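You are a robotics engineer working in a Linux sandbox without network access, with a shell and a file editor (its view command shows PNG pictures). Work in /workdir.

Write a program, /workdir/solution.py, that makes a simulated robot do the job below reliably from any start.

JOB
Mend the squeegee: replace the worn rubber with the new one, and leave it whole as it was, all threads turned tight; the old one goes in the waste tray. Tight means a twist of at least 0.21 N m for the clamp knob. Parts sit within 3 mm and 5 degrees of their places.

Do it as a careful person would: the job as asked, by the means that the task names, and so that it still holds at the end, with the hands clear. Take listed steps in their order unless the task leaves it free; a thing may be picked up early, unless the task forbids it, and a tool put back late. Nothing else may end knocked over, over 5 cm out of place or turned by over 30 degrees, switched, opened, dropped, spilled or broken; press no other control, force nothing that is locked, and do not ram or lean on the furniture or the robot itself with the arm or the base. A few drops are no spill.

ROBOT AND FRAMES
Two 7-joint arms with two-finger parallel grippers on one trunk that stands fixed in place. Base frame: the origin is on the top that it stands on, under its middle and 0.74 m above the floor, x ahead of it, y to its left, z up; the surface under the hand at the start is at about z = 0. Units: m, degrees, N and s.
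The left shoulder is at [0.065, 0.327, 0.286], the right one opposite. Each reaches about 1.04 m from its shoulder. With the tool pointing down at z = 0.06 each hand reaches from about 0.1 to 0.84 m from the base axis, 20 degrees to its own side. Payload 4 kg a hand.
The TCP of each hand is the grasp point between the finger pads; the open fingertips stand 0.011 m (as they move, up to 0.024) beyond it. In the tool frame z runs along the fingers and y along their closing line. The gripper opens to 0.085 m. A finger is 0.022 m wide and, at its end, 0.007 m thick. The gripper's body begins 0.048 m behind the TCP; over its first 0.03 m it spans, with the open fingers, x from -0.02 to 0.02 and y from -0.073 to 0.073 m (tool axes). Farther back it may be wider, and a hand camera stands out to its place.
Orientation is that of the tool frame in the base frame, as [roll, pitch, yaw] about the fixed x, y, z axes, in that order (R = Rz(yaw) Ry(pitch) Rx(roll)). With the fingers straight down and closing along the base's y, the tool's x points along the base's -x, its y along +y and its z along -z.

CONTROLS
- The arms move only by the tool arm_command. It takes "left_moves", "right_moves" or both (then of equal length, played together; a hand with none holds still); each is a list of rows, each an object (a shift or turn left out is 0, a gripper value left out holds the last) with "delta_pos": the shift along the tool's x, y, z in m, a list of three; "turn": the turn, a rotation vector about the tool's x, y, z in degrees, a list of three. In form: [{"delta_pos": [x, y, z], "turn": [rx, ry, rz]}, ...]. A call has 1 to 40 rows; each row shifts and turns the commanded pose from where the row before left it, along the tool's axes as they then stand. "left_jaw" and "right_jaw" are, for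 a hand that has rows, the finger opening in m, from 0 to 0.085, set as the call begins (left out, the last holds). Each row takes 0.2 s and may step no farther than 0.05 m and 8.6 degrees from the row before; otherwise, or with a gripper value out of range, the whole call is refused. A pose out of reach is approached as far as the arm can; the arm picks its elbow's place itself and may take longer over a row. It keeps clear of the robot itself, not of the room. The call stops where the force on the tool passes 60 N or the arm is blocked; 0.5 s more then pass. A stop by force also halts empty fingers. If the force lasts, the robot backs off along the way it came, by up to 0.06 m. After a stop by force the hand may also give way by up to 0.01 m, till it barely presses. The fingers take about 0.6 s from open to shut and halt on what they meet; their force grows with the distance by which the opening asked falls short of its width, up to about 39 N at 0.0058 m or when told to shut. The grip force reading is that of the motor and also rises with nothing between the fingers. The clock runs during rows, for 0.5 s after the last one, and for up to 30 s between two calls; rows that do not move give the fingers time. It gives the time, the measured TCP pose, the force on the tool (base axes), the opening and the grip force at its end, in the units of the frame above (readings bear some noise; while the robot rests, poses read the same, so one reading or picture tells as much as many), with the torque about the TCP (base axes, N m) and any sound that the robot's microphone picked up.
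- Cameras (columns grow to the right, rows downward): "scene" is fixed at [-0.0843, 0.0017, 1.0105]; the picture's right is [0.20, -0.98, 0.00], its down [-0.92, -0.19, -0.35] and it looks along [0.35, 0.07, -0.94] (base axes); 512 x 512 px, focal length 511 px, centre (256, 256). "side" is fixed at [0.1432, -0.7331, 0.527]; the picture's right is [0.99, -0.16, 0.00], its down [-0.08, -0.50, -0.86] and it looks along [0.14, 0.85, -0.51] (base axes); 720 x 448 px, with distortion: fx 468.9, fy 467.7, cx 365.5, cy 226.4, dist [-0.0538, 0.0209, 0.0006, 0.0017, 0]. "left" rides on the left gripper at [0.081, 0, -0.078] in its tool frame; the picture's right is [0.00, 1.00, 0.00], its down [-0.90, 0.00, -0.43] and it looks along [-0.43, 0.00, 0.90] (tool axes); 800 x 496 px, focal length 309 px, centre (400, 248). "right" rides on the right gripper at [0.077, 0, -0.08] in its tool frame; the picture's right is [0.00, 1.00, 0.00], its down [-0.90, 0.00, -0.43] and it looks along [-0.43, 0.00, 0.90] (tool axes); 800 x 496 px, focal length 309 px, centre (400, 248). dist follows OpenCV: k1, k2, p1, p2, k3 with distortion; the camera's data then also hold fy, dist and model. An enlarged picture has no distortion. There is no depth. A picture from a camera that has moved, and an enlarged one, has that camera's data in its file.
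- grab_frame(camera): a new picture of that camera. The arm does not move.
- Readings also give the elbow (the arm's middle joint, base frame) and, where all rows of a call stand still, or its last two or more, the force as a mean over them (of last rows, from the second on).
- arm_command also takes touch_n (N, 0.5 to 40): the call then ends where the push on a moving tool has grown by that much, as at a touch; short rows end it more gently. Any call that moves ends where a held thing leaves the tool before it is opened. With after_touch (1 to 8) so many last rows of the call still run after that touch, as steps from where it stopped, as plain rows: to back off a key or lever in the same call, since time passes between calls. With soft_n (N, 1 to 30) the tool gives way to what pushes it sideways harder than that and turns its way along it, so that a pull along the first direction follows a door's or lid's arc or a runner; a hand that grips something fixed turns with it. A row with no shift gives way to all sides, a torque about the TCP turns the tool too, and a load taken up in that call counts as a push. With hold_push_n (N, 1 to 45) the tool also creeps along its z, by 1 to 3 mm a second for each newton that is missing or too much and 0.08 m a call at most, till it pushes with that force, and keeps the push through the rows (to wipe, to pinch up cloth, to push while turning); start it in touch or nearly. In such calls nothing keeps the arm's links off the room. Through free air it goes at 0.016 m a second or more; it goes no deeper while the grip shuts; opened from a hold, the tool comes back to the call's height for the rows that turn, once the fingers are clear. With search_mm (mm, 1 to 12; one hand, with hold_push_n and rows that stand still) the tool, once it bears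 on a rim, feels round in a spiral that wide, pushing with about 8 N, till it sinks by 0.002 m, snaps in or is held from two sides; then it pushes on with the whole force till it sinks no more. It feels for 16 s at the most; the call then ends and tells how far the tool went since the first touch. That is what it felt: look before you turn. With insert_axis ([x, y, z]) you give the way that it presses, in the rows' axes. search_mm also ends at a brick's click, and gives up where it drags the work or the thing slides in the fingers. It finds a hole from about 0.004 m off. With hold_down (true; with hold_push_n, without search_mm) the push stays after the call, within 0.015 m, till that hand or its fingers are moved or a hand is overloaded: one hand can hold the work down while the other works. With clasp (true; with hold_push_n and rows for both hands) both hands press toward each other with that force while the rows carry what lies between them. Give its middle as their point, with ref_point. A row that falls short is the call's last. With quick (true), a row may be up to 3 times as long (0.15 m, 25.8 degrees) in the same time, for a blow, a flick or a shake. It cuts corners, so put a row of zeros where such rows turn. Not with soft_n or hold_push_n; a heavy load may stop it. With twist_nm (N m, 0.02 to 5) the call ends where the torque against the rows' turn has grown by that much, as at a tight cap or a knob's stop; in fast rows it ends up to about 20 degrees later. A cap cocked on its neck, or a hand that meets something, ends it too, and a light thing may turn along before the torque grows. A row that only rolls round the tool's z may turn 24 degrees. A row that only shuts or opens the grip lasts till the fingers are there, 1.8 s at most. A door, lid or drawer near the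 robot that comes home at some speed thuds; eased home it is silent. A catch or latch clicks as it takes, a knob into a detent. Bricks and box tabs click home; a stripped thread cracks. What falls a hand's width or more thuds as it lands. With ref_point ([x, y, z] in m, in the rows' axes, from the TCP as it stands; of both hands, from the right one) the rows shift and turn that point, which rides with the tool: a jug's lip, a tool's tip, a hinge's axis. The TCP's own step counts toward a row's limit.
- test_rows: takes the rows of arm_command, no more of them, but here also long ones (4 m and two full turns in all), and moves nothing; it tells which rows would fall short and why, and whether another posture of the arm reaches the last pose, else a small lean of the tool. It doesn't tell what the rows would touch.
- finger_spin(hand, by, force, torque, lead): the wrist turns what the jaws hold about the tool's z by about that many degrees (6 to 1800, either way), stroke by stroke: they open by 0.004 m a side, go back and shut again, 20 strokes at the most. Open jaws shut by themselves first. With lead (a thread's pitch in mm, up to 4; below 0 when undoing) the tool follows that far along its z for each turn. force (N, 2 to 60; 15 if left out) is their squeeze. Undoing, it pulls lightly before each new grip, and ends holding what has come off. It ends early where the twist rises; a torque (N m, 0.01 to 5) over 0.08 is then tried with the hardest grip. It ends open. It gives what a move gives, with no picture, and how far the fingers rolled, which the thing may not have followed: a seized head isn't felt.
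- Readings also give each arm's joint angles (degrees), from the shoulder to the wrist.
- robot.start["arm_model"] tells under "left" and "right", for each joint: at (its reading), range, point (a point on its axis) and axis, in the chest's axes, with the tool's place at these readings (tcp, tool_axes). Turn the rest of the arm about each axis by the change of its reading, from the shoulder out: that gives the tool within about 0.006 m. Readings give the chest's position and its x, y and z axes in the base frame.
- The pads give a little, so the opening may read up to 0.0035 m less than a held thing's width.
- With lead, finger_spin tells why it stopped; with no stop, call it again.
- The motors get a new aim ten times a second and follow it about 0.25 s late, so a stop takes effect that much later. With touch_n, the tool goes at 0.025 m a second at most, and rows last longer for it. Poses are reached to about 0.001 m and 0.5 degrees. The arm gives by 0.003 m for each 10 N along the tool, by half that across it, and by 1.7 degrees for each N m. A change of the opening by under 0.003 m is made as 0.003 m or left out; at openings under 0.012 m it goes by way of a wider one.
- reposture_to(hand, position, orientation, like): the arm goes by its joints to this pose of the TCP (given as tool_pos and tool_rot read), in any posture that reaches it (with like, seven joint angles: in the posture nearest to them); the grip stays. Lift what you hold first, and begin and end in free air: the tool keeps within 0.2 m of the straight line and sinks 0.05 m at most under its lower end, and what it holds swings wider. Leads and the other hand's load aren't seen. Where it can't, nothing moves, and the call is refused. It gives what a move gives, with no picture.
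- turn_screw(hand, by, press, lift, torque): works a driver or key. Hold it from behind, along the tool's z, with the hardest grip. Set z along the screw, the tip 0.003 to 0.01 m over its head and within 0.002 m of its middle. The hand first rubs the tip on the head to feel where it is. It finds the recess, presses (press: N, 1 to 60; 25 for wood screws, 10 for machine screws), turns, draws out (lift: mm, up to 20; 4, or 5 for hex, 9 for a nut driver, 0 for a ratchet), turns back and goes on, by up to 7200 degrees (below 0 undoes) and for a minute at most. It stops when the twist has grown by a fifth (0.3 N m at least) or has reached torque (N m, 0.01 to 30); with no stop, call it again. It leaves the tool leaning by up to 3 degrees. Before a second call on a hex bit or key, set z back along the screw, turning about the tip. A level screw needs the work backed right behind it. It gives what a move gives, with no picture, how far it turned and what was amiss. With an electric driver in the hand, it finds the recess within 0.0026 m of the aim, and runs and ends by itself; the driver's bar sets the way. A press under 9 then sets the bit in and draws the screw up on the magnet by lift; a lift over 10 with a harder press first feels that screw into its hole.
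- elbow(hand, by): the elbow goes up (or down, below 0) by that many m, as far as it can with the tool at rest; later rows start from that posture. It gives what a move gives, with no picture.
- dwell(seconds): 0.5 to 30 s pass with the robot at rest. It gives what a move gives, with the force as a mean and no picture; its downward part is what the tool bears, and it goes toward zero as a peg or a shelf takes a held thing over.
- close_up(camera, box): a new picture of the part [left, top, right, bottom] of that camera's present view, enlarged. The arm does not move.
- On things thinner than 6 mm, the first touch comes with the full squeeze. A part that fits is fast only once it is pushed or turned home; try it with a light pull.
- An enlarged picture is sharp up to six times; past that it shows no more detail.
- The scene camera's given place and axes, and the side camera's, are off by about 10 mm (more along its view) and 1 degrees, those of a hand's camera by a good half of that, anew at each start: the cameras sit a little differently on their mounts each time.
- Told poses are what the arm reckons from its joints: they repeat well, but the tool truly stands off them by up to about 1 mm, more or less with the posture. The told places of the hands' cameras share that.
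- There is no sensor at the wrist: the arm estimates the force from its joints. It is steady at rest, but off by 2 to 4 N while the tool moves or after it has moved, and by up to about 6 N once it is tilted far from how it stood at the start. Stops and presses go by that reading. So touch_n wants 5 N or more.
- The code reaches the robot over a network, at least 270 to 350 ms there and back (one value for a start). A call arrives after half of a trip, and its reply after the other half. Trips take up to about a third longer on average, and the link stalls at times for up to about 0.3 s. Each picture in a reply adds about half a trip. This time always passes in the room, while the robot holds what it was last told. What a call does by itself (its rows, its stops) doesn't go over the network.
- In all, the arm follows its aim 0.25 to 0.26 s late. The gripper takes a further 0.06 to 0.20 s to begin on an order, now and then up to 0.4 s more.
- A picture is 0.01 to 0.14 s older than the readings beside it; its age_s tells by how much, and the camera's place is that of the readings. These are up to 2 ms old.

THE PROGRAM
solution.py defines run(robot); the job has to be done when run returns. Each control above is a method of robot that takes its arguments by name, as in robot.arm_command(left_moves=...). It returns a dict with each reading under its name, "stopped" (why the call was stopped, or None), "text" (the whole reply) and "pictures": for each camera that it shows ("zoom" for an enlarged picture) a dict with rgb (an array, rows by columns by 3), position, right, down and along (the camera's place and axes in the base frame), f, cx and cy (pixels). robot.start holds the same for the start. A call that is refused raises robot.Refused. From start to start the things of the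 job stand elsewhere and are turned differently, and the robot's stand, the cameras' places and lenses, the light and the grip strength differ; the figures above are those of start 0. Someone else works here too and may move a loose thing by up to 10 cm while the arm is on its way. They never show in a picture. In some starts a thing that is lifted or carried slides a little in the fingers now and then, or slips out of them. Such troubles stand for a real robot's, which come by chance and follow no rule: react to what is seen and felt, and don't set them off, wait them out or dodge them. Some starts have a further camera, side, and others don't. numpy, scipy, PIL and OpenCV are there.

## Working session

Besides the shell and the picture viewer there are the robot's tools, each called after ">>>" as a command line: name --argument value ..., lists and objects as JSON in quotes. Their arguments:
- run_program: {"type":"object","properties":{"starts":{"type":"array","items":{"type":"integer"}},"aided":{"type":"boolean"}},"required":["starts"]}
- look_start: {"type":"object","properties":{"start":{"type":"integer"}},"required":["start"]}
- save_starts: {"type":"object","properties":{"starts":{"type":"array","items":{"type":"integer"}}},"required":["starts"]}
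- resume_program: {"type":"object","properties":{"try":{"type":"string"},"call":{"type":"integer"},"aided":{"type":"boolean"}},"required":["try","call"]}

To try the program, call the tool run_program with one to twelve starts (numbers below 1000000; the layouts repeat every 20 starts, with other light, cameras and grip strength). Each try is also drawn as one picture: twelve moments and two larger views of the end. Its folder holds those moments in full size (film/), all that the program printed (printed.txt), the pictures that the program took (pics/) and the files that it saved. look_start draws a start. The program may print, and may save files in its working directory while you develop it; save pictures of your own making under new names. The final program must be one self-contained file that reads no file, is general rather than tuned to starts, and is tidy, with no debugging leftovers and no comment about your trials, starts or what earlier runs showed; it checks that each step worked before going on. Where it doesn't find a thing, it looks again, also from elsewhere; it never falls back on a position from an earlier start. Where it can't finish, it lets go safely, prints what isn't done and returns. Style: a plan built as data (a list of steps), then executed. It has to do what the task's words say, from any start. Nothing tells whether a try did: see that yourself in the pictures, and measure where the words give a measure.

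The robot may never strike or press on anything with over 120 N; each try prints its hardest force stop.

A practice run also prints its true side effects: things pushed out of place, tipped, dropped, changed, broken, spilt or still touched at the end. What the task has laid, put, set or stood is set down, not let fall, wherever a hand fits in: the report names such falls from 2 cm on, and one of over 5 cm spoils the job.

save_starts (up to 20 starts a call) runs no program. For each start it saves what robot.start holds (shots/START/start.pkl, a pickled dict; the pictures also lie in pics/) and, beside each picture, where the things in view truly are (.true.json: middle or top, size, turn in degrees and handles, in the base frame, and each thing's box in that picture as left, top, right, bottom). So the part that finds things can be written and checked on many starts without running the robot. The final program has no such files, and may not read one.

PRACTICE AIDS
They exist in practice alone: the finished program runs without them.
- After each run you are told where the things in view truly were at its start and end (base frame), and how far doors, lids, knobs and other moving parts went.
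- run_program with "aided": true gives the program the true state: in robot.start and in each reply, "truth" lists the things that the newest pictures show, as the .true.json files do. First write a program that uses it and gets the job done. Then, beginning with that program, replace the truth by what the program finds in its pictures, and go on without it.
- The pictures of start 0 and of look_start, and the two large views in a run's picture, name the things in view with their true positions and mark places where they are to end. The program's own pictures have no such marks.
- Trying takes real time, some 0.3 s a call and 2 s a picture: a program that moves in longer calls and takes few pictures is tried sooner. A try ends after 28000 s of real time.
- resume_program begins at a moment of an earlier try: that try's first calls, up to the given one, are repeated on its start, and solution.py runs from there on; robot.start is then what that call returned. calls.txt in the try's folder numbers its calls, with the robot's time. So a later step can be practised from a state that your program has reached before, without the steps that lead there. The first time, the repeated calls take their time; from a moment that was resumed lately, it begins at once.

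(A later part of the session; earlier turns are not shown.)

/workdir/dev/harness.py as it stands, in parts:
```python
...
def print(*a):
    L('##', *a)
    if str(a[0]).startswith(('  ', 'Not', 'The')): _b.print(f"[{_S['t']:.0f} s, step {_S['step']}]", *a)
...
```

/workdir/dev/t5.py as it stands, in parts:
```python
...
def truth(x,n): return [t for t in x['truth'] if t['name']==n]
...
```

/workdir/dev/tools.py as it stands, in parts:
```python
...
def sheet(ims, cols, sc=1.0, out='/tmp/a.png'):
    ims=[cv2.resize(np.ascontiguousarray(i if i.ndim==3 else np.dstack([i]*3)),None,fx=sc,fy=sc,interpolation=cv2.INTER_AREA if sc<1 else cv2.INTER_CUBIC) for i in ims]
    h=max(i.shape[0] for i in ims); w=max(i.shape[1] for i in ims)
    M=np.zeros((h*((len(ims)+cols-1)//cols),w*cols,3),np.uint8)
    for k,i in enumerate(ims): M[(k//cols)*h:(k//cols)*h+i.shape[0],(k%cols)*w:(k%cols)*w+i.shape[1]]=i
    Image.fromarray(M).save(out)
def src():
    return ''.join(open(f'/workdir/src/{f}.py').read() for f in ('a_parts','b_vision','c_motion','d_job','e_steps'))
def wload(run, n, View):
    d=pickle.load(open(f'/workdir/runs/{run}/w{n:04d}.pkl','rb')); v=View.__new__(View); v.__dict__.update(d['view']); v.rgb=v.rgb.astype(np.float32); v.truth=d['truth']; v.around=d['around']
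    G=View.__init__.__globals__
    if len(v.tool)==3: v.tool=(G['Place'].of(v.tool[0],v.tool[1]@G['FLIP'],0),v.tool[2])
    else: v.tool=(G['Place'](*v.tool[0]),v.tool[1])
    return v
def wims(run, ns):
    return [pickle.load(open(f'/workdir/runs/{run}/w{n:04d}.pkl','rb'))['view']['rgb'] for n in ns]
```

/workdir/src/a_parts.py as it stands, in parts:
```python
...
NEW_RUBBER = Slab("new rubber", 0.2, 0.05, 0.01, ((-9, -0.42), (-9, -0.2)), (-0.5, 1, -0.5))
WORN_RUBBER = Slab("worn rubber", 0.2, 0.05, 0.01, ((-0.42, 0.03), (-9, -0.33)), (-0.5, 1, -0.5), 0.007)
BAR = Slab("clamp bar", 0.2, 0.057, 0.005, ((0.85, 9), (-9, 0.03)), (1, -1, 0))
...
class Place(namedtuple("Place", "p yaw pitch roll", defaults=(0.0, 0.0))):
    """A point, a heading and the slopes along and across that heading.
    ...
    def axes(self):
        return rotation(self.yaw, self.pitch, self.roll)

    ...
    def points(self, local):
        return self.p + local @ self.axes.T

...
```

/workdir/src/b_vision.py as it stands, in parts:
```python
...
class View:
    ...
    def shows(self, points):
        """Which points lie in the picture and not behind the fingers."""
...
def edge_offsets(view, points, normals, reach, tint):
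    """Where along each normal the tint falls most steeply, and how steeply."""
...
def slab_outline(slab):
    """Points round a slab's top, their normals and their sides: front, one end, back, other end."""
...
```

```bash
cd /workdir && cut -c1-330 runs/012_start0/log.txt
```

```text
[0 #0] ## 1. find the squeegee
[0 #0]   state 1 find_squeegee
[22 #11] ## 2. calibrate the hands' cameras
[22 #11]   state 2 new
[85 #53]   cal [320.1 109.9   0. ] -89.69 [([0.32, 0.11, 0.032], -90.0)] [array([ 0.6, -0.4,  3.6,  3.4, -3.7,  6.6]), array([ 4.5, -6.6,  3.6,  5.6, 11.7, -4.7])] [ 3.2 -2.8  0. ]
[85 #53] ## 3. find the new rubber and the waste tray
[85 #53]   state 3 find_supplies
[85 #53]   spot new rubber at [204.7 377.3  24. ] ypr -67.3 -0.0 -0.0 ASKEW ERR [  5.7 -12.7   0. ] -1.3 tilt 0
[85 #53]   spot waste tray at [ 228.7 -192.4   30. ] ypr -80.2 -0.0 -0.0 ASKEW ERR [-4.3 -2.4  0. ] -0.2 tilt 0
[85 #53] ## 4. take off the first knob
[85 #53]   state 4 new
[85 #54]   choose right cost 3.4 ([328.0, 176.0, 66.0], -120, 0, 0) ([110.0, 139.0, 32.0], 0, 0, 0)
[92 #56]   sight first knob at [328.2 176.   55. ] ypr 0.0 0.0 0.0 ERR [ 0.2  0.  -0.5] -90.0 tilt 0
[96 #58]   lower [-0.6  0.3 -0. ] [ 0.3 -0.2  0.3]
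[211 #96]   > finger_spin fingers rolled: -120.0 | strokes: 2 | stopped: it has come off its thread and is still held
[212 #98]   in hand w=0.03 [  1.1  -0.3 -10.6] [-0.2  0.4  0.1] first knob at [328.6 176.   65.2] ypr 0.0 0.0 0.0 ERR [ 0.6 -0.  -1.3] -39.0 tilt 1
[218 #101]   in hand w=0.03 [  1.3  -0.3 -10.8] [-0.3  0.4  0.2] first knob at [109.6 138.4  30.7] ypr -0.0 0.5 0.1 ERR [ 0.5  0.4 -0.8] -39.0 tilt 0
[222 #103]   settle [-0.2  0.   0.7] [-0.3  0.1 -0.1]
[224 #104]   > arm_command stopped in row 8 (right hand): touch
[224 #104]   lower [-0.2  0.3  2.8] [ 0.  -0.1  0.3]
[228 #107]   sight first knob at [108.7 139.7  21. ] ypr 0.0 0.0 0.0 ERR [-0.3 -0.3 -0.5] -38.0 tilt 0
[228 #107]   rolls 120:-0.13:30.4:30.0 120:-0.11:30.4:150.0 120:-0.06:30.8:-90.0 120:-0.16:30.4:31.0 120:-0.29:30.4:151.0 120:-0.32:30.8:-89.0 120:-0.33:30.0:32.0 120:-0.14:30.4:153.0 120:-0.05:30.8:-87.0 120:-0.17:30.0:34.0 120:-0.13:30.8:155.0 120:-0.21:30.8:-85.0 120:-0.12:29.6:37.0 120:-0.06:30.8:157.0 120:-0.16:30.8:-82.0 1
[228 #107] ## 5. take off the second knob
[228 #107]   state 5 new
[228 #108]   choose right cost 3.8 ([328.0, 44.0, 66.0], -120, 0, 0) ([161.0, -31.0, 32.0], 0, 0, 0)
[234 #111]   sight second knob at [328.6  43.7  55. ] ypr 0.0 0.0 0.0 ERR [-0.4 -0.3 -0.5] -90.0 tilt 0
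[238 #113]   lower [-0.5  0.5 -0.3] [-0.3  0.   0.1]
[347 #151]   > finger_spin fingers rolled: -120.0 | strokes: 2 | stopped: it has come off its thread and is still held
[348 #153]   in hand w=0.03 [  1.6  -0.3 -10.5] [0.1 0.  0.1] second knob at [329.8  42.7  64.8] ypr 0.0 0.0 0.0 ERR [ 0.8 -0.3 -1.7] -33.0 tilt 0
[354 #156]   in hand w=0.03 [  1.6  -0.3 -10.5] [0.  0.1 0.2] second knob at [160.3 -31.1  30.9] ypr -0.1 0.0 0.1 ERR [ 1.3 -0.1 -1.6] -33.1 tilt 0
[358 #158]   settle [ 0.6 -0.5 -0.4] [-0.2  0.  -0.1]
[360 #159]   > arm_command stopped in row 7 (right hand): touch
[360 #159]   lower [-0.4  0.4  3. ] [-0.2  0.  -0.1]
[363 #162]   sight second knob at [159.3 -30.2  21. ] ypr 0.0 0.0 0.0 ERR [ 0.3 -0.2 -0.5] -34.0 tilt 0
[363 #162]   rolls 120:-0.07:30.0:31.0 120:-0.19:30.4:151.0 120:-0.08:30.8:-90.0 120:-0.02:30.0:32.0 120:-0.18:30.4:151.0 120:-0.28:30.8:-89.0 120:-0.17:30.0:32.0 120:-0.11:30.4:151.0 120:-0.14:30.8:-89.0 120:-0.22:30.0:31.0 120:-0.09:30.4:151.0 120:0.01:30.8:-89.0 120:-0.09:30.0:32.0 120:-0.10:30.4:152.0 120:-0.01:30.8:-88.0 12
[363 #162] ## 6. lift off the clamp bar
[363 #162]   state 6 clear_away
[363 #163]   choose right cost 2.1 ([314.0, 118.0, 60.0], -90, 0, 0) ([190.0, 127.0, 31.0], -90, 0, 0)
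[369 #166]   sight clamp bar at [314.2 109.3  34.5] ypr -89.8 0.0 0.0 ERR [ 0.2  0.3 -0. ] 0.2 tilt 0
[372 #168]   lower [-0.4  0.2  0.4] [-0.1 -0.1 -0. ]
[374 #170]   in hand w=0.014 [  8.5  -0.7 -27. ] [ 0.1 -0.1  0. ] clamp bar at [313.3 109.4  33.7] ypr -89.7 -0.2 0.1 ERR [ 0.3  0.4 -0.8] 0.3 tilt 0
[379 #173]   in hand w=0.014 [  8.6  -0.7 -27.1] [ 0.2 -0.1 -0.1] clamp bar at [190.1 118.8  22.4] ypr -89.7 -0.0 0.0 ERR [ 0.1 -0.2 -1.1] 0.3 tilt 0
[379 #173]   settle [ 0.  -0.4  0. ] [ 0. -0.  0.]
[382 #174]   > arm_command stopped in row 11 (right hand): touch
[382 #174]   lower [ 0.1 -0.1  3.3] [-0.  -0.  -0.1]
[386 #177]   sight clamp bar at [190.6 119.5   5. ] ypr -89.7 0.0 0.0 ERR [ 0.6 -0.5 -0.5] 0.3 tilt 0
[386 #177] ## 7. lay the worn rubber in the waste tray
[386 #177]   state 7 throw_out_worn
[399 #184]   choose left cost 12.4 ([290.0, 102.0, 42.0], 90, 0, 0) ([230.0, -200.0, 26.0], 100, 0, 0)
[411 #190]   sight waste tray at [ 232.2 -189.6   30. ] ypr -80.3 -0.0 -0.0 ERR [-0.8  0.4 -0. ] -0.3 tilt 0
[415 #193]   sight worn rubber at [288.9 109.9  30. ] ypr -90.3 -0.0 0.0 ERR [-1.1  0.9 -0. ] -0.3 tilt 0
[419 #195]   lower [ 0.1 -0.6 -0.1] [-0.4 -0.1  0.2]
[421 #197]   in hand w=0.048 [  6.6   0.7 -17.4] [-179.6   -0.5    0. ] worn rubber at [288.3 109.6  25.3] ypr -90.2 -0.6 -0.1 ERR [-0.7  0.6 -4.7] -0.2 tilt 0
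[429 #200]   in hand w=0.048 [ 7.6  3.7 -7.2] [-178.9    2.3    0. ] worn rubber at [ 230.2 -187.5   60.3] ypr -79.6 2.5 -0.2 ERR [-3.8  0.7  5.3] 0.4 tilt 0
[432 #202]   settle [ 0.2 -0.2 -0.1] [-0.2 -0.2  0.1]
[437 #203]   > arm_command stopped in row 20 (left hand): touch
[439 #204]   > arm_command stopped in row 5 (left hand): touch
[440 #205]   > arm_command stopped in row 3 (left hand): touch
[440 #205]   lower [-0.1 -0.3  9.3] [ 0.1 -0.3  0.2]
[444 #208]   sight worn rubber at [ 235.1 -188.3   14. ] ypr -81.2 -0.0 0.0 ERR [-0.9  0.7 -0. ] -0.2 tilt 0
[446 #210]   sight waste tray at [ 232.2 -189.5   30. ] ypr -80.3 -0.0 -0.0 ERR [-0.8  1.5 -0. ] -0.3 tilt 0
[446 #210] ## 8. lay the new rubber in the holder
[446 #210]   state 8 seat
[458 #216]   choose right cost 8.5 ([202.0, 385.0, 38.0], -67, 10, 0) ([290.0, 118.0, 44.0], -90, 10, 0)
[469 #222]   stud [327.8 174.8  49. ] [ 0.  -1.2  0. ]
[469 #223]   stud [328.4  42.7  49. ] [-0.1 -1.3  0. ]
[469 #223]   holder [320.1 108.7   0. ] -89.74 [([0.32, 0.109, 0.032], -90.0)]
[475 #226]   sight new rubber at [199.5 389.8  23. ] ypr -66.1 -0.1 -0.1 ASKEW ERR [ 0.5 -0.2 -1. ] -0.1 tilt 0
[479 #230]   sight new rubber at [199.5 389.6  23. ] ypr -66.0 -0.1 -0.2 ASKEW ERR [ 0.5 -0.4 -1. ] -0.0 tilt 0
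[484 #232]   lower [ 0.3  0.  -0.1] [ 0.1 -0.2  0. ]
[487 #235]   in hand w=0.048 [  9.7  -0.4 -15.3] [-0.1 -9.8  0.1] new rubber at [199.  390.7  19. ] ypr -66.0 -0.2 -0.2 ASKEW ERR [ 0.   0.6 -5. ] 0.0 tilt 0
[494 #238]   in hand w=0.048 [  9.6  -0.5 -15.6] [-0.  -9.8  0. ] new rubber at [289.6 109.4  50.9] ypr -89.9 0.2 -0.4 ASKEW ERR [-0.4  1.5 -5.1] 0.1 tilt 0
[498 #240]   settle [-0.2  0.6 -0.1] [ 0.2 -0.1  0.2]
[501 #241]   > arm_command stopped in row 12 (right hand): touch
[501 #241]   lower [-0.4 -0.5  5. ] [ 0.3  0.3 -0.4]
[508 #247]   sight new rubber at [289.5 107.2  32.7] ypr -89.3 -1.6 1.2 ASKEW ERR [-0.4  0.1 -0.3] 0.7 tilt 2
[508 #247] ##    the new rubber does not lie in its seat
[511 #249]   state 8 seat
[511 #250]   choose right cost 12.0 ([289.0, 116.0, 45.0], -89, -2, 1) ([290.0, 117.0, 42.0], -90, 0, 0)
[518 #256]   sight new rubber at [289.8 107.4  32.1] ypr -89.4 -1.8 1.0 ASKEW ERR [-0.1  0.2 -0.9] 0.6 tilt 2
[522 #258]   lower [-0.4  0.3 -0.2] [0.  0.3 0. ]
[526 #261]   in hand w=0.048 [  7.9  -0.4 -14.3] [ 0.1 -0.7 -0. ] new rubber at [289.6 108.2  28.8] ypr -89.2 -2.1 0.9 ASKEW ERR [-0.3  1.1 -4.2] 0.8 tilt 2
[529 #264]   in hand w=0.048 [  7.8  -0.5 -14.9] [ 0.  -0.6 -0. ] new rubber at [290.3 108.7  50.9] ypr -89.7 -0.1 0.1 ASKEW ERR [ 0.3  0.6 -5.1] 0.3 tilt 1
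[529 #264]   settle [0.5 0.1 0. ] [-0.  -0.1  0.1]
[533 #265]   lower [0.1 1.  0.5] [-0.  -0.2  0.2]
[536 #268]   sight new rubber at [290.7 109.2  29.7] ypr -89.9 0.2 0.2 ASKEW ERR [ 0.7  0.2 -0.3] 0.1 tilt 0
[536 #268] ##    the new rubber does not lie in its seat
[539 #270]   state 8 seat
[539 #271]   choose right cost 12.0 ([291.0, 117.0, 42.0], -90, 0, 0) ([290.0, 117.0, 42.0], -90, 0, 0)
[541 #273]   sight new rubber at [290.5 109.5  30. ] ypr -89.9 0.0 0.0 ERR [ 0.5  0.5 -0. ] 0.1 tilt 0
[545 #275]   lower [ 0.5 -0.3 -1. ] [-0.  -0.1 -0.3]
[547 #277]   in hand w=0.048 [  7.8  -0.4 -16.6] [ 0.1 -0.4 -0. ] new rubber at [290.8 109.9  25.7] ypr -89.7 -0.3 -0.3 ERR [-0.2  0.9 -4.3] 0.3 tilt 0
[550 #280]   in hand w=0.0476 [  7.8  -0.4 -16.6] [ 0.1 -0.4 -0. ] new rubber at [291.  108.7  51. ] ypr -89.7 -0.2 0.2 ERR [-0.   0.7 -0. ] 0.3 tilt 2
[554 #282]   settle [-0.2 -0.  -0.6] [0.  0.2 0.1]
[557 #283]   > arm_command stopped in row 13 (right hand): touch
[557 #283]   lower [0.1 1.  5.6] [-0.2 -0.5 -0.3]
[560 #286]   sight new rubber at [290.3 109.1  30. ] ypr -89.7 0.0 0.0 ERR [ 0.3  0.1 -0. ] 0.3 tilt 0
[560 #286] ## 9. put the clamp bar back
[560 #286]   state 9 seat
[560 #287]   choose right cost 0.0 ([191.0, 127.0, 31.0], -90, 0, 0) ([314.0, 117.0, 60.0], -90, 0, 0)
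[564 #290]   stud [328.1 175.6  49. ] [0.3 0.8 0. ]
[564 #291]   stud [328.4  43.3  49. ] [0.  0.6 0. ]
[564 #291]   holder [320.2 109.4   0. ] -89.85 [([0.32, 0.11, 0.032], -90.0)]
[568 #294]   sight clamp bar at [190.5 120.    5. ] ypr -89.6 0.0 -0.0 ERR [ 0.5  0.  -0.5] 0.4 tilt 0
[572 #296]   lower [-0.2 -0.3 -0.4] [ 0.1 -0.   0. ]
[573 #298]   in hand w=0.014 [  8.7  -0.7 -26.6] [-0.  -0.3 -0. ] clamp bar at [190.4 119.5   4.3] ypr -89.5 -0.3 0.0 ERR [ 0.4 -0.4 -1.2] 0.5 tilt 0
[578 #301]   in hand w=0.014 [  8.6  -0.8 -26.6] [ 0.1 -0.4 -0. ] clamp bar at [314.5 109.8  63.9] ypr -89.9 -0.2 0.1 ERR [ 0.5 -0.1 -0.6] 0.1 tilt 0
[582 #303]   settle [ 0.1 -0.2 -0.6] [ 0.2 -0.1 -0. ]
[586 #304]   lower [-0.3 -0.1  3.1] [ 0.2 -0.3 -0. ]
[589 #307]   sight clamp bar at [314.6 109.7  34.5] ypr -89.5 0.0 0.0 ERR [ 0.6 -0.3 -0. ] 0.5 tilt 0
[589 #307] ## 10. put the first knob on
[589 #307]   state 10 put_on
[589 #308]   choose right cost 0.2 ([109.0, 140.0, 32.0], 0, 0, 0) ([328.0, 175.0, 72.0], 0, 0, 0)
[594 #310]   stud [324.1 175.3  49. ] [-4.  -0.1  0. ]
[598 #313]   sight first knob at [109.  139.7  21. ] ypr 0.0 0.0 0.0 ERR [-0.  -0.3 -0.5] -38.0 tilt 0
[601 #315]   lower [-0.3  0.6  0.7] [-0.2 -0.1 -0.2]
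[603 #317]   in hand w=0.0296 [  0.3  -0.3 -11.2] [0.1 0.1 0.2] first knob at [108.8 139.8  21. ] ypr 0.0 -0.0 0.0 ERR [-0.2 -0.2 -0.5] -38.0 tilt 0
[609 #320]   in hand w=0.0296 [  0.3  -0.3 -11.3] [0.  0.1 0.3] first knob at [324.3 176.7  80. ] ypr 0.4 0.0 0.1 ERR [-0.7  0.7 -0.5] -38.6 tilt 0
[613 #322]   settle [-0.3  0.  -0.1] [-0.2 -0.1 -0.1]
[615 #323]   > arm_command stopped in row 8 (right hand): touch
[617 #324]   > arm_command stopped in row 3 (right hand): touch
[617 #324]   lower [-0.2  0.  12.6] [ 0.3 -0.1 -0.1]
[625 #325]   > arm_command the right tool went since the first touch: [0.0043, -0.0006, -0.0091] | stopped in row 3 (right hand): it sank and bears again, or is held from two sides; the commanded pose is now the measured one
[628 #328]   sight first knob at [328.2 175.3  61.5] ypr 0.0 0.0 0.0 ERR [0.2 0.3 0. ] -38.0 tilt 0
[628 #328] ## 11. turn the first knob tight
[628 #328]   state 11 turn_tight
[628 #329]   choose right cost 0.0 ([328.0, 175.0, 72.0], 0, 0, 0) ([328.0, 175.0, 72.0], 0, 0, 0)
[628 #330]   sight first knob at [328.2 175.2  61.5] ypr 0.0 0.0 0.0 ERR [0.2 0.2 0. ] -38.0 tilt 0
[632 #332]   lower [-0.1 -0.5 -0.5] [-0.1 -0.3  0. ]
[770 #403]   rolls -120:-0.15:29.6:-82.0 -120:-0.12:30.8:158.0 -120:-0.25:30.8:38.0 -120:-0.08:29.6:-83.0 -120:-0.25:30.8:157.0 -120:-0.06:30.8:38.0 -120:-0.15:29.6:-83.0 -120:-0.04:30.8:158.0 -120:-0.21:30.8:38.0 -120:-0.18:29.6:-82.0 -120:-0.19:30.8:158.0 -120:-0.09:30.8:38.0 -120:-0.27:29.6:-83.0 -120:-0.22:30.8:157.0 -120:-0
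[774 #406]   sight first knob at [328.7 175.5  55. ] ypr 0.0 0.0 0.0 ERR [ 0.7  0.5 -0.5] -3.0 tilt 0
[774 #406] ## 12. put the second knob on
[774 #406]   state 12 put_on
[774 #407]   choose right cost 0.1 ([159.0, -30.0, 32.0], 0, 0, 0) ([328.0, 43.0, 72.0], 0, 0, 0)
[777 #409]   stud [328.   43.2  49. ] [-0.4 -0.2  0. ]
[781 #412]   sight second knob at [159.2 -30.1  21. ] ypr 0.0 0.0 0.0 ERR [ 0.2 -0.1 -0.5] -34.0 tilt 0
[786 #414]   lower [-0.1 -0.2 -0.7] [-0.4  0.  -0.1]
[787 #416]   in hand w=0.0296 [ -0.4  -0.3 -10.3] [ 0.3 -0.   0.2] second knob at [159.2 -29.9  21. ] ypr 0.0 0.0 0.0 ERR [ 0.2  0.1 -0.5] -34.0 tilt 0
[792 #419]   in hand w=0.0296 [  0.   -0.3 -10.8] [ 0.2 -0.   0.2] second knob at [327.8  43.6  79.2] ypr 0.4 -0.0 0.1 ERR [ 0.8  0.6 -0.3] -33.6 tilt 0
[792 #419]   settle [-0.2  0.4  0. ] [ 0.2  0.  -0.1]
[796 #420]   > arm_command stopped in row 11 (right hand): touch
[796 #420]   lower [ 0.1 -0.2  3. ] [0.1 0.1 0. ]
[799 #423]   sight second knob at [327.4  43.4  61.5] ypr 0.0 0.0 0.0 ERR [-0.6  0.4  0. ] -34.0 tilt 0
[799 #423] ## 13. turn the second knob tight
[799 #423]   state 13 turn_tight
[799 #424]   choose right cost 0.0 ([327.0, 43.0, 72.0], 0, 0, 0) ([327.0, 43.0, 72.0], 0, 0, 0)
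[799 #425]   sight second knob at [327.4  43.4  61.5] ypr 0.0 0.0 0.0 ERR [-0.6  0.4  0. ] -34.0 tilt 0
[804 #427]   lower [ 0.2  0.1 -0.4] [-0.   0.1  0.1]
[940 #499]   rolls -120:-0.14:29.6:-86.0 -120:-0.15:30.8:154.0 -120:-0.13:30.8:34.0 -120:-0.16:29.6:-86.0 -120:-0.10:30.8:153.0 -120:-0.10:30.8:33.0 -120:-0.16:30.0:-87.0 -120:-0.13:30.8:153.0 -120:-0.32:30.4:32.0 -120:0.09:30.0:-87.0 -120:-0.10:30.8:153.0 -120:-0.10:30.4:32.0 -120:-0.17:30.0:-87.0 -120:-0.08:30.8:153.0 -120:-0.
[943 #502]   sight second knob at [327.5  43.5  55. ] ypr 0.0 0.0 0.0 ERR [-0.5  0.5 -0.5] 4.0 tilt 0
[943 #502] ## 14. take the hands clear
[943 #502]   state 14 retire
[955 #507] ## The squeegee is mended.
```

```bash
cd /workdir && cut -c1-260 runs/012_start7/log.txt | sed -n 1,95p
```

```text
[0 #0] ## 1. find the squeegee
[0 #0]   state 1 find_squeegee
[20 #10] ## 2. calibrate the hands' cameras
[20 #10]   state 2 new
[46 #28]   cal [590.6  20.    0. ] -0.07 [([0.59, 0.02, 0.032], 0.0)] [array([-6.6, -2.8,  2. ,  1.4,  0.9, -4.4])] [-12.7  10.8   0. ]
[46 #28] ## 3. find the new rubber and the waste tray
[46 #28]   state 3 find_supplies
[46 #28]   spot new rubber at [356.8 -89.6  24. ] ypr 10.4 0.0 0.0 ASKEW ERR [-0.2 -0.6  0. ] 0.4 tilt 0
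[46 #28]   spot waste tray at [863.5 -90.8  30. ] ypr -22.6 -0.0 -0.0 ASKEW ERR [-0.5 -1.8  0. ] 0.4 tilt 0
[46 #28] ## 4. take off the first knob
[46 #28]   state 4 new
[46 #29]   choose right cost 5.9 ([525.0, 28.0, 66.0], -260, 0, 0) ([560.0, -190.0, 32.0], -140, 0, 0)
[51 #31]   sight first knob at [524.9  27.9  55. ] ypr 0.0 0.0 0.0 ERR [ 0.9 -0.1 -0.5] 0.0 tilt 0
[55 #33]   lower [ 0.4 -0.7 -0. ] [ 0.1  0.1 -0.1]
[172 #71]   > finger_spin fingers rolled: -120.0 | strokes: 2 | stopped: it has come off its thread and is still held
[173 #73]   in hand w=0.0309 [  1.2  -0.1 -10.7] [140.1   0.1   0. ] first knob at [523.8  26.3  65.5] ypr 0.0 0.0 0.0 ERR [-0.2 -0.7 -1. ] 56.0 tilt 0
[179 #76]   in hand w=0.0309 [  1.2  -0.1 -10.7] [140.2   0.1  -0. ] first knob at [ 559.3 -190.1   30.6] ypr 0.0 0.3 -0.1 ERR [ 0.3 -1.1 -0.9] 57.0 tilt 0
[183 #78]   settle [ 0.4 -0.5  0.9] [0.4 0.3 0.2]
[186 #79]   > arm_command stopped in row 8 (right hand): touch
[186 #79]   lower [-0.1  0.2  2.6] [-0.1 -0.2  0. ]
[189 #82]   sight first knob at [ 560.8 -189.3   21. ] ypr 0.0 0.0 0.0 ERR [ 0.8 -0.3 -0.5] 57.0 tilt 0
[189 #82]   rolls 120:-0.07:30.4:120.0 120:-0.09:30.9:-120.0 120:-0.07:30.0:1.0 120:-0.10:30.4:121.0 120:-0.03:30.9:-119.0 120:-0.06:29.6:2.0 120:-0.03:30.4:121.0 120:-0.02:30.9:-119.0 120:-0.08:29.6:2.0 120:-0.04:30.9:122.0 120:-0.02:30.9:-118.0 120:0.03:29.6
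[189 #82] ## 5. take off the second knob
[189 #82]   state 5 new
[189 #83]   choose right cost 8.4 ([657.0, 28.0, 66.0], -260, 0, 0) ([630.0, -190.0, 32.0], -140, 0, 0)
[196 #86]   sight second knob at [657.   27.1  55. ] ypr 0.0 0.0 0.0 ERR [ 1.   0.1 -0.5] 0.0 tilt 0
[200 #88]   lower [ 0.3 -0.1  0.2] [ 0.1  0.2 -0.1]
[325 #126]   > finger_spin fingers rolled: -120.0 | strokes: 2 | stopped: it has come off its thread and is still held
[326 #128]   in hand w=0.0304 [  0.8  -0.1 -10.7] [140.1   0.2  -0. ] second knob at [656.5  26.6  65. ] ypr 0.0 -0.0 0.0 ERR [ 0.5 -0.4 -0.5] 59.0 tilt 0
[332 #131]   in hand w=0.0304 [  0.8  -0.1 -10.7] [140.2   0.2   0. ] second knob at [ 630.4 -190.8   30.4] ypr 0.1 0.4 -0.1 ERR [ 0.3 -0.8 -1.1] 59.1 tilt 0
[336 #133]   settle [ 0.   0.4 -0.4] [-0.   0.3  0.1]
[339 #134]   > arm_command stopped in row 7 (right hand): touch
[339 #134]   lower [0.2 0.  3.2] [-0.1  0.  -0. ]
[342 #137]   sight second knob at [ 631.  -190.1   21. ] ypr 0.0 0.0 0.0 ERR [ 1.  -1.1 -0.5] 59.0 tilt 0
[342 #137]   rolls 120:0.04:30.4:120.0 120:0.06:30.9:-120.0 120:-0.01:30.0:0.0 120:0.04:30.4:120.0 120:-0.07:30.9:-120.0 120:0.02:30.0:1.0 120:-0.04:30.4:120.0 120:0.15:30.9:-119.0 120:-0.01:30.0:1.0 120:0.05:30.4:121.0 120:0.08:30.9:-120.0 120:-0.05:30.0:1.0 
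[342 #137] ## 6. lift off the clamp bar
[342 #137]   state 6 clear_away
[342 #138]   choose right cost 2.2 ([599.0, 14.0, 60.0], -180, 0, 0) ([598.0, -110.0, 31.0], -180, 0, 0)
[347 #141]   sight clamp bar at [591.7  13.   33.4] ypr -0.1 0.3 0.1 ASKEW ERR [ 0.7 -0.  -1.1] -0.1 tilt 0
[352 #143]   lower [0.5 0.5 2.7] [-0.2  0.2 -0.3]
[355 #146]   in hand w=0.0141 [  8.1   0.4 -25.6] [180.2  -0.   -0. ] clamp bar at [591.5  12.8  33.8] ypr -0.3 0.2 0.4 ASKEW ERR [ 0.5 -0.2 -0.7] -0.3 tilt 0
[361 #149]   in hand w=0.0141 [  8.3   0.5 -26.8] [180.2  -0.6  -0. ] clamp bar at [ 590.9 -110.7   21.4] ypr -0.1 -0.4 -0.1 ASKEW ERR [ 0.8 -0.7 -2.1] -0.1 tilt 0
[365 #151]   settle [ 0.1 -0.6  0.2] [-0.2 -0.3 -0.1]
[368 #152]   > arm_command stopped in row 11 (right hand): touch
[368 #152]   lower [0.1 0.8 2.1] [ 0.4  0.2 -0.3]
[372 #155]   sight clamp bar at [ 590.4 -109.1    2.8] ypr 0.1 0.3 -1.4 ASKEW ERR [ 0.4 -0.  -2.7] 0.1 tilt 0
[372 #155] ##    the clamp bar does not lie flat on the bench
[375 #157]   state 6 clear_away
[375 #158]   choose right cost 1.2 ([598.0, -109.0, 29.0], -180, 0, 1) ([598.0, -110.0, 31.0], -180, 0, 0)
[377 #160]   sight clamp bar at [ 590.5 -109.1    2.9] ypr 0.1 0.3 0.2 ASKEW ERR [ 0.5 -0.1 -2.6] 0.1 tilt 0
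[383 #162]   > arm_command stopped in row 12 (right hand): touch
[383 #162]   lower [0.4 0.1 3.8] [ 0.3 -0.1 -0. ]
[386 #165]   in hand w=0.0141 [  8.    0.4 -27. ] [179.9  -0.8  -0. ] clamp bar at [ 590.6 -109.7    3.3] ypr 0.3 -0.4 0.2 ASKEW ERR [ 0.5  0.3 -2.2] 0.3 tilt 0
[389 #168]   in hand w=0.0141 [  8.    0.4 -26.7] [180.   -0.6  -0. ] clamp bar at [ 589.6 -109.7   15.6] ypr -0.0 0.6 -0.0 ASKEW ERR [ 0.6  0.3 -1.9] -0.0 tilt 1
[393 #170]   settle [ 0.2 -0.  -0.3] [-0.4  0.2  0.3]
[396 #171]   > arm_command stopped in row 8 (right hand): touch
[396 #171]   lower [0.5 0.1 2.7] [0.  0.1 0. ]
[399 #174]   sight clamp bar at [ 591.  -109.6    3.1] ypr -0.1 0.5 0.2 ASKEW ERR [ 0.   0.4 -2.4] -0.1 tilt 0
[399 #174] ##    the clamp bar does not lie flat on the bench
[402 #176]   state 6 clear_away
[402 #177]   choose right cost 1.2 ([599.0, -110.0, 29.0], -180, 0, 0) ([598.0, -110.0, 31.0], -180, 0, 0)
[404 #179]   sight clamp bar at [ 591.1 -109.9    3. ] ypr 0.0 0.3 0.2 ASKEW ERR [ 0.1  0.1 -2.5] 0.0 tilt 0
[409 #181]   lower [1.1 0.1 3.8] [-0.   0.   0.2]
[412 #184]   in hand w=0.0141 [  7.8   0.4 -26.9] [180.1  -0.7   0. ] clamp bar at [ 592.1 -110.     3.1] ypr 0.2 -0.5 0.2 ASKEW ERR [ 0.1  0.  -2.4] 0.2 tilt 0
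[416 #187]   in hand w=0.0141 [  7.8   0.4 -26.7] [180.1  -0.7  -0. ] clamp bar at [ 589.9 -110.6   15.8] ypr -0.4 0.1 0.0 ASKEW ERR [ 0.9 -0.6 -1.7] -0.4 tilt 0
[420 #189]   settle [ 0.6  0.  -0.2] [ 0.2 -0.  -0.1]
[422 #190]   lower [-0.5  0.   2.3] [-0.2  0.4 -0.1]
[426 #193]   sight clamp bar at [ 590.4 -113.3    3. ] ypr -2.5 0.3 0.0 ASKEW ERR [ 0.4 -0.3 -2.5] 0.5 tilt 0
[426 #193] ##    the clamp bar does not lie flat on the bench
[429 #195]   state 6 clear_away
[429 #196]   choose right cost 1.3 ([599.0, -114.0, 29.0], -183, 0, 0) ([598.0, -110.0, 31.0], -180, 0, 0)
[431 #198]   sight clamp bar at [ 590.2 -113.2    3. ] ypr -2.6 0.4 0.5 ASKEW ERR [ 0.2 -0.2 -2.5] 0.4 tilt 0
[437 #200]   > arm_command stopped in row 12 (right hand): touch
[437 #200]   lower [ 0.4 -0.3  3.7] [-0.1  0.   0. ]
[440 #203]   in hand w=0.0141 [  8.1   0.5 -28.1] [180.1  -0.9  -0. ] clamp bar at [ 590.5 -113.8    3.2] ypr -2.6 -0.4 0.5 ASKEW ERR [ 0.5 -0.8 -2.3] 0.4 tilt 0
[443 #206]   in hand w=0.0141 [  8.1   0.5 -27.7] [180.1  -0.7   0. ] clamp bar at [ 590.3 -110.7   15.5] ypr -0.2 0.0 -0.1 ASKEW ERR [ 0.3 -0.7 -1. ] -0.2 tilt 1
[447 #208]   settle [ 0.5 -0.1  0.1] [-0.1  0.1  0.1]
[449 #209]   > arm_command stopped in row 8 (right hand): touch
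[449 #209]   lower [ 0.3 -0.1  5.8] [-0.1  0.1  0.1]
[453 #212]   sight clamp bar at [ 590.5 -110.1    2.7] ypr -0.3 0.2 0.3 ASKEW ERR [ 0.5 -0.1 -2.8] -0.3 tilt 0
[453 #212] ##    the clamp bar does not lie flat on the bench
[456 #214]   state 6 clear_away
[456 #215]   choose right cost 1.2 ([599.0, -110.0, 29.0], -180, 0, 0) ([598.0, -110.0, 31.0], -180, 0, 0)
[458 #217]   sight clamp bar at [ 590.5 -110.1    2.5] ypr -0.3 0.2 0.1 ASKEW ERR [ 0.6 -0.1 -3. ] -0.3 tilt 0
[463 #219]   lower [-0.6  1.1  4.1] [ 0.2 -0.1 -0.2]
[466 #222]   in hand w=0.0141 [  6.3   0.4 -26.8] [180.1  -0.8   0.1] clamp bar at [ 592.3 -108.6    3.1] ypr -0.0 -0.5 0.4 ASKEW ERR [ 0.3 -0.6 -1.4] -0.0 tilt 0
[470 #225]   in hand w=0.0141 [  6.3   0.4 -26.6] [180.1  -0.6   0. ] clamp bar at [ 590.5 -109.8   15.2] ypr -0.0 0.3 0.2 ASKEW ERR [ 0.5  0.2 -2.3] -0.0 tilt 1
[470 #225]   settle [0.1 0.2 0. ] [ 0.  -0.3 -0.2]
[473 #226]   lower [0.6 0.9 2.4] [ 0.1  0.4 -0. ]
[476 #229]   sight clamp bar at [ 590.8 -109.1    3.3] ypr -0.1 0.3 0.3 ASKEW ERR [ 0.8 -0.1 -2.2] -0.1 tilt 0
[476 #229] ##    the clamp bar does not lie flat on the bench
[480 #231]   state 6 clear_away
[480 #232]   choose right cost 1.2 ([599.0, -109.0, 29.0], -180, 0, 0) ([598.0, -110.0, 31.0], -180, 0, 0)
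[482 #234]   sight clamp bar at [ 590.4 -109.2    3. ] ypr -0.0 0.5 0.2 ASKEW ERR [ 0.5 -0.2 -2.5] -0.0 tilt 0
[488 #236]   > arm_command stopped in row 12 (right hand): touch
```

View /workdir/runs/012_start0/film.png

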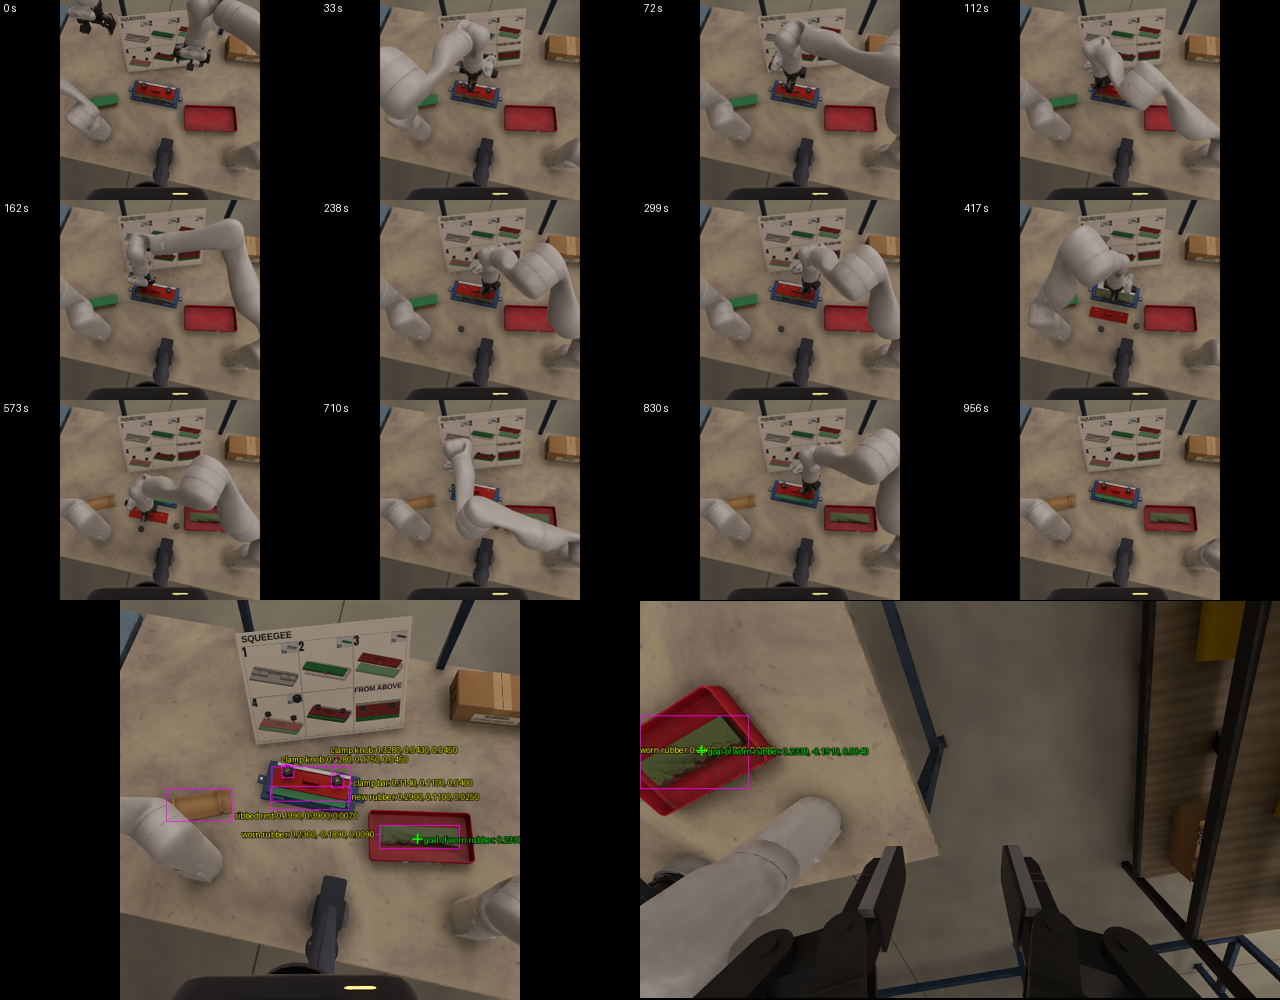

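```bash
cd /workdir/dev && cat > t9.py <<'E'
from tools import *
exec(src())
np.set_printoptions(precision=2,suppress=True,linewidth=170)
def dims(run,n,slab,top):
    v=wload(run,n,View); t=v.truth[slab.name][0]; c=np.array(t['centre'])
    P=Place(c+[0,0,top],t['yaw']); outline,normals,sides=slab_outline(slab)
    pts=P.points(outline); o,st=edge_offsets(v,pts,normals@P.axes.T,0.004,slab.tint); ok=v.shows(pts)
    m=np.array([np.median(o[ok&(sides==k)]) if (ok&(sides==k)).sum()>3 else np.nan for k in range(4)])*1e3
    print(run,n,slab.name,'sides',m,'dW %.2f dL %.2f'%(m[0]+m[2],m[1]+m[3]),'dist',round(np.linalg.norm(v.eye-P.p),3), 'w',v.tool[1])
for n in (166,170,173,177,294,298,301,307): dims('012_start0',n,BAR,-.0055)
for n in (141,146,149,155,160,165,168): dims('012_start7',n,BAR,-.0055)
for n in (226,230,235,238,268,273,277,286): dims('012_start0',n,NEW_RUBBER,.005)
for n in (193,197,200,208): dims('012_start0',n,WORN_RUBBER,.005)
sheet(wims('012_start0',[200,238,310,409])+wims('012_start7',[155,149]),2,0.9)
E
python3 t9.py
```

```text
012_start0 166 clamp bar sides [-0.3   0.1  -0.17 -0.81] dW -0.46 dL -0.71 dist 0.176 w 0.0396
012_start0 170 clamp bar sides [-0.35  0.27 -0.2  -1.34] dW -0.55 dL -1.07 dist 0.131 w 0.014
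012_start0 173 clamp bar sides [-0.07 -0.33 -0.56 -1.63] dW -0.63 dL -1.96 dist 0.131 w 0.014
012_start0 177 clamp bar sides [-0.87 -0.74  0.11 -0.64] dW -0.76 dL -1.38 dist 0.175 w 0.0404
012_start0 294 clamp bar sides [-0.76 -0.59 -0.05 -0.94] dW -0.82 dL -1.52 dist 0.176 w 0.0404
012_start0 298 clamp bar sides [-0.33 -0.69 -0.53 -1.  ] dW -0.86 dL -1.70 dist 0.13 w 0.014
012_start0 301 clamp bar sides [-0.64 -0.3   0.17 -0.07] dW -0.47 dL -0.37 dist 0.131 w 0.014
012_start0 307 clamp bar sides [-0.66 -0.42  0.37 -0.24] dW -0.29 dL -0.66 dist 0.174 w 0.0404
012_start7 141 clamp bar sides [-0.21 -1.45 -0.16  0.57] dW -0.37 dL -0.88 dist 0.185 w 0.0403
012_start7 146 clamp bar sides [ 0.19   nan -0.65  0.42] dW -0.46 dL nan dist 0.14 w 0.0141
012_start7 149 clamp bar sides [ 0.39   nan -1.25  0.7 ] dW -0.86 dL nan dist 0.14 w 0.0141
012_start7 155 clamp bar sides [-0.3  -2.55 -0.84  0.14] dW -1.15 dL -2.41 dist 0.185 w 0.0403
012_start7 160 clamp bar sides [-0.56 -2.62 -0.62  0.23] dW -1.18 dL -2.39 dist 0.184 w 0.0403
012_start7 165 clamp bar sides [-1.05   nan  0.11  0.4 ] dW -0.95 dL nan dist 0.14 w 0.0141
012_start7 168 clamp bar sides [-0.86   nan -0.42  0.26] dW -1.27 dL nan dist 0.14 w 0.0141
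012_start0 226 new rubber sides [-0.62 -0.76  0.25 -0.48] dW -0.37 dL -1.24 dist 0.16 w 0.0664
012_start0 230 new rubber sides [-0.49 -0.84  0.13 -0.41] dW -0.37 dL -1.25 dist 0.165 w 0.0664
012_start0 235 new rubber sides [-1.7  -0.92 -0.8    nan] dW -2.50 dL nan dist 0.12 w 0.048
012_start0 238 new rubber sides [-0.99  0.04 -1.51   nan] dW -2.50 dL nan dist 0.12 w 0.048
012_start0 268 new rubber sides [-0.74  0.18  0.62 -1.09] dW -0.12 dL -0.92 dist 0.162 w 0.066
012_start0 273 new rubber sides [-0.53 -0.04  0.49 -0.84] dW -0.05 dL -0.88 dist 0.163 w 0.066
012_start0 277 new rubber sides [-1.2   0.11 -0.99   nan] dW -2.19 dL nan dist 0.121 w 0.048
012_start0 286 new rubber sides [-0.36  0.06  0.25 -0.77] dW -0.11 dL -0.71 dist 0.169 w 0.066
012_start0 193 worn rubber sides [ 0.89  0.62 -1.22 -0.93] dW -0.32 dL -0.31 dist 0.173 w 0.0664
012_start0 197 worn rubber sides [-0.29   nan -2.13 -1.25] dW -2.42 dL nan dist 0.127 w 0.048
012_start0 200 worn rubber sides [-0.31   nan -2.28 -1.05] dW -2.59 dL nan dist 0.127 w 0.048
012_start0 208 worn rubber sides [ 0.57  0.46 -0.79 -0.87] dW -0.22 dL -0.41 dist 0.173 w 0.066
```

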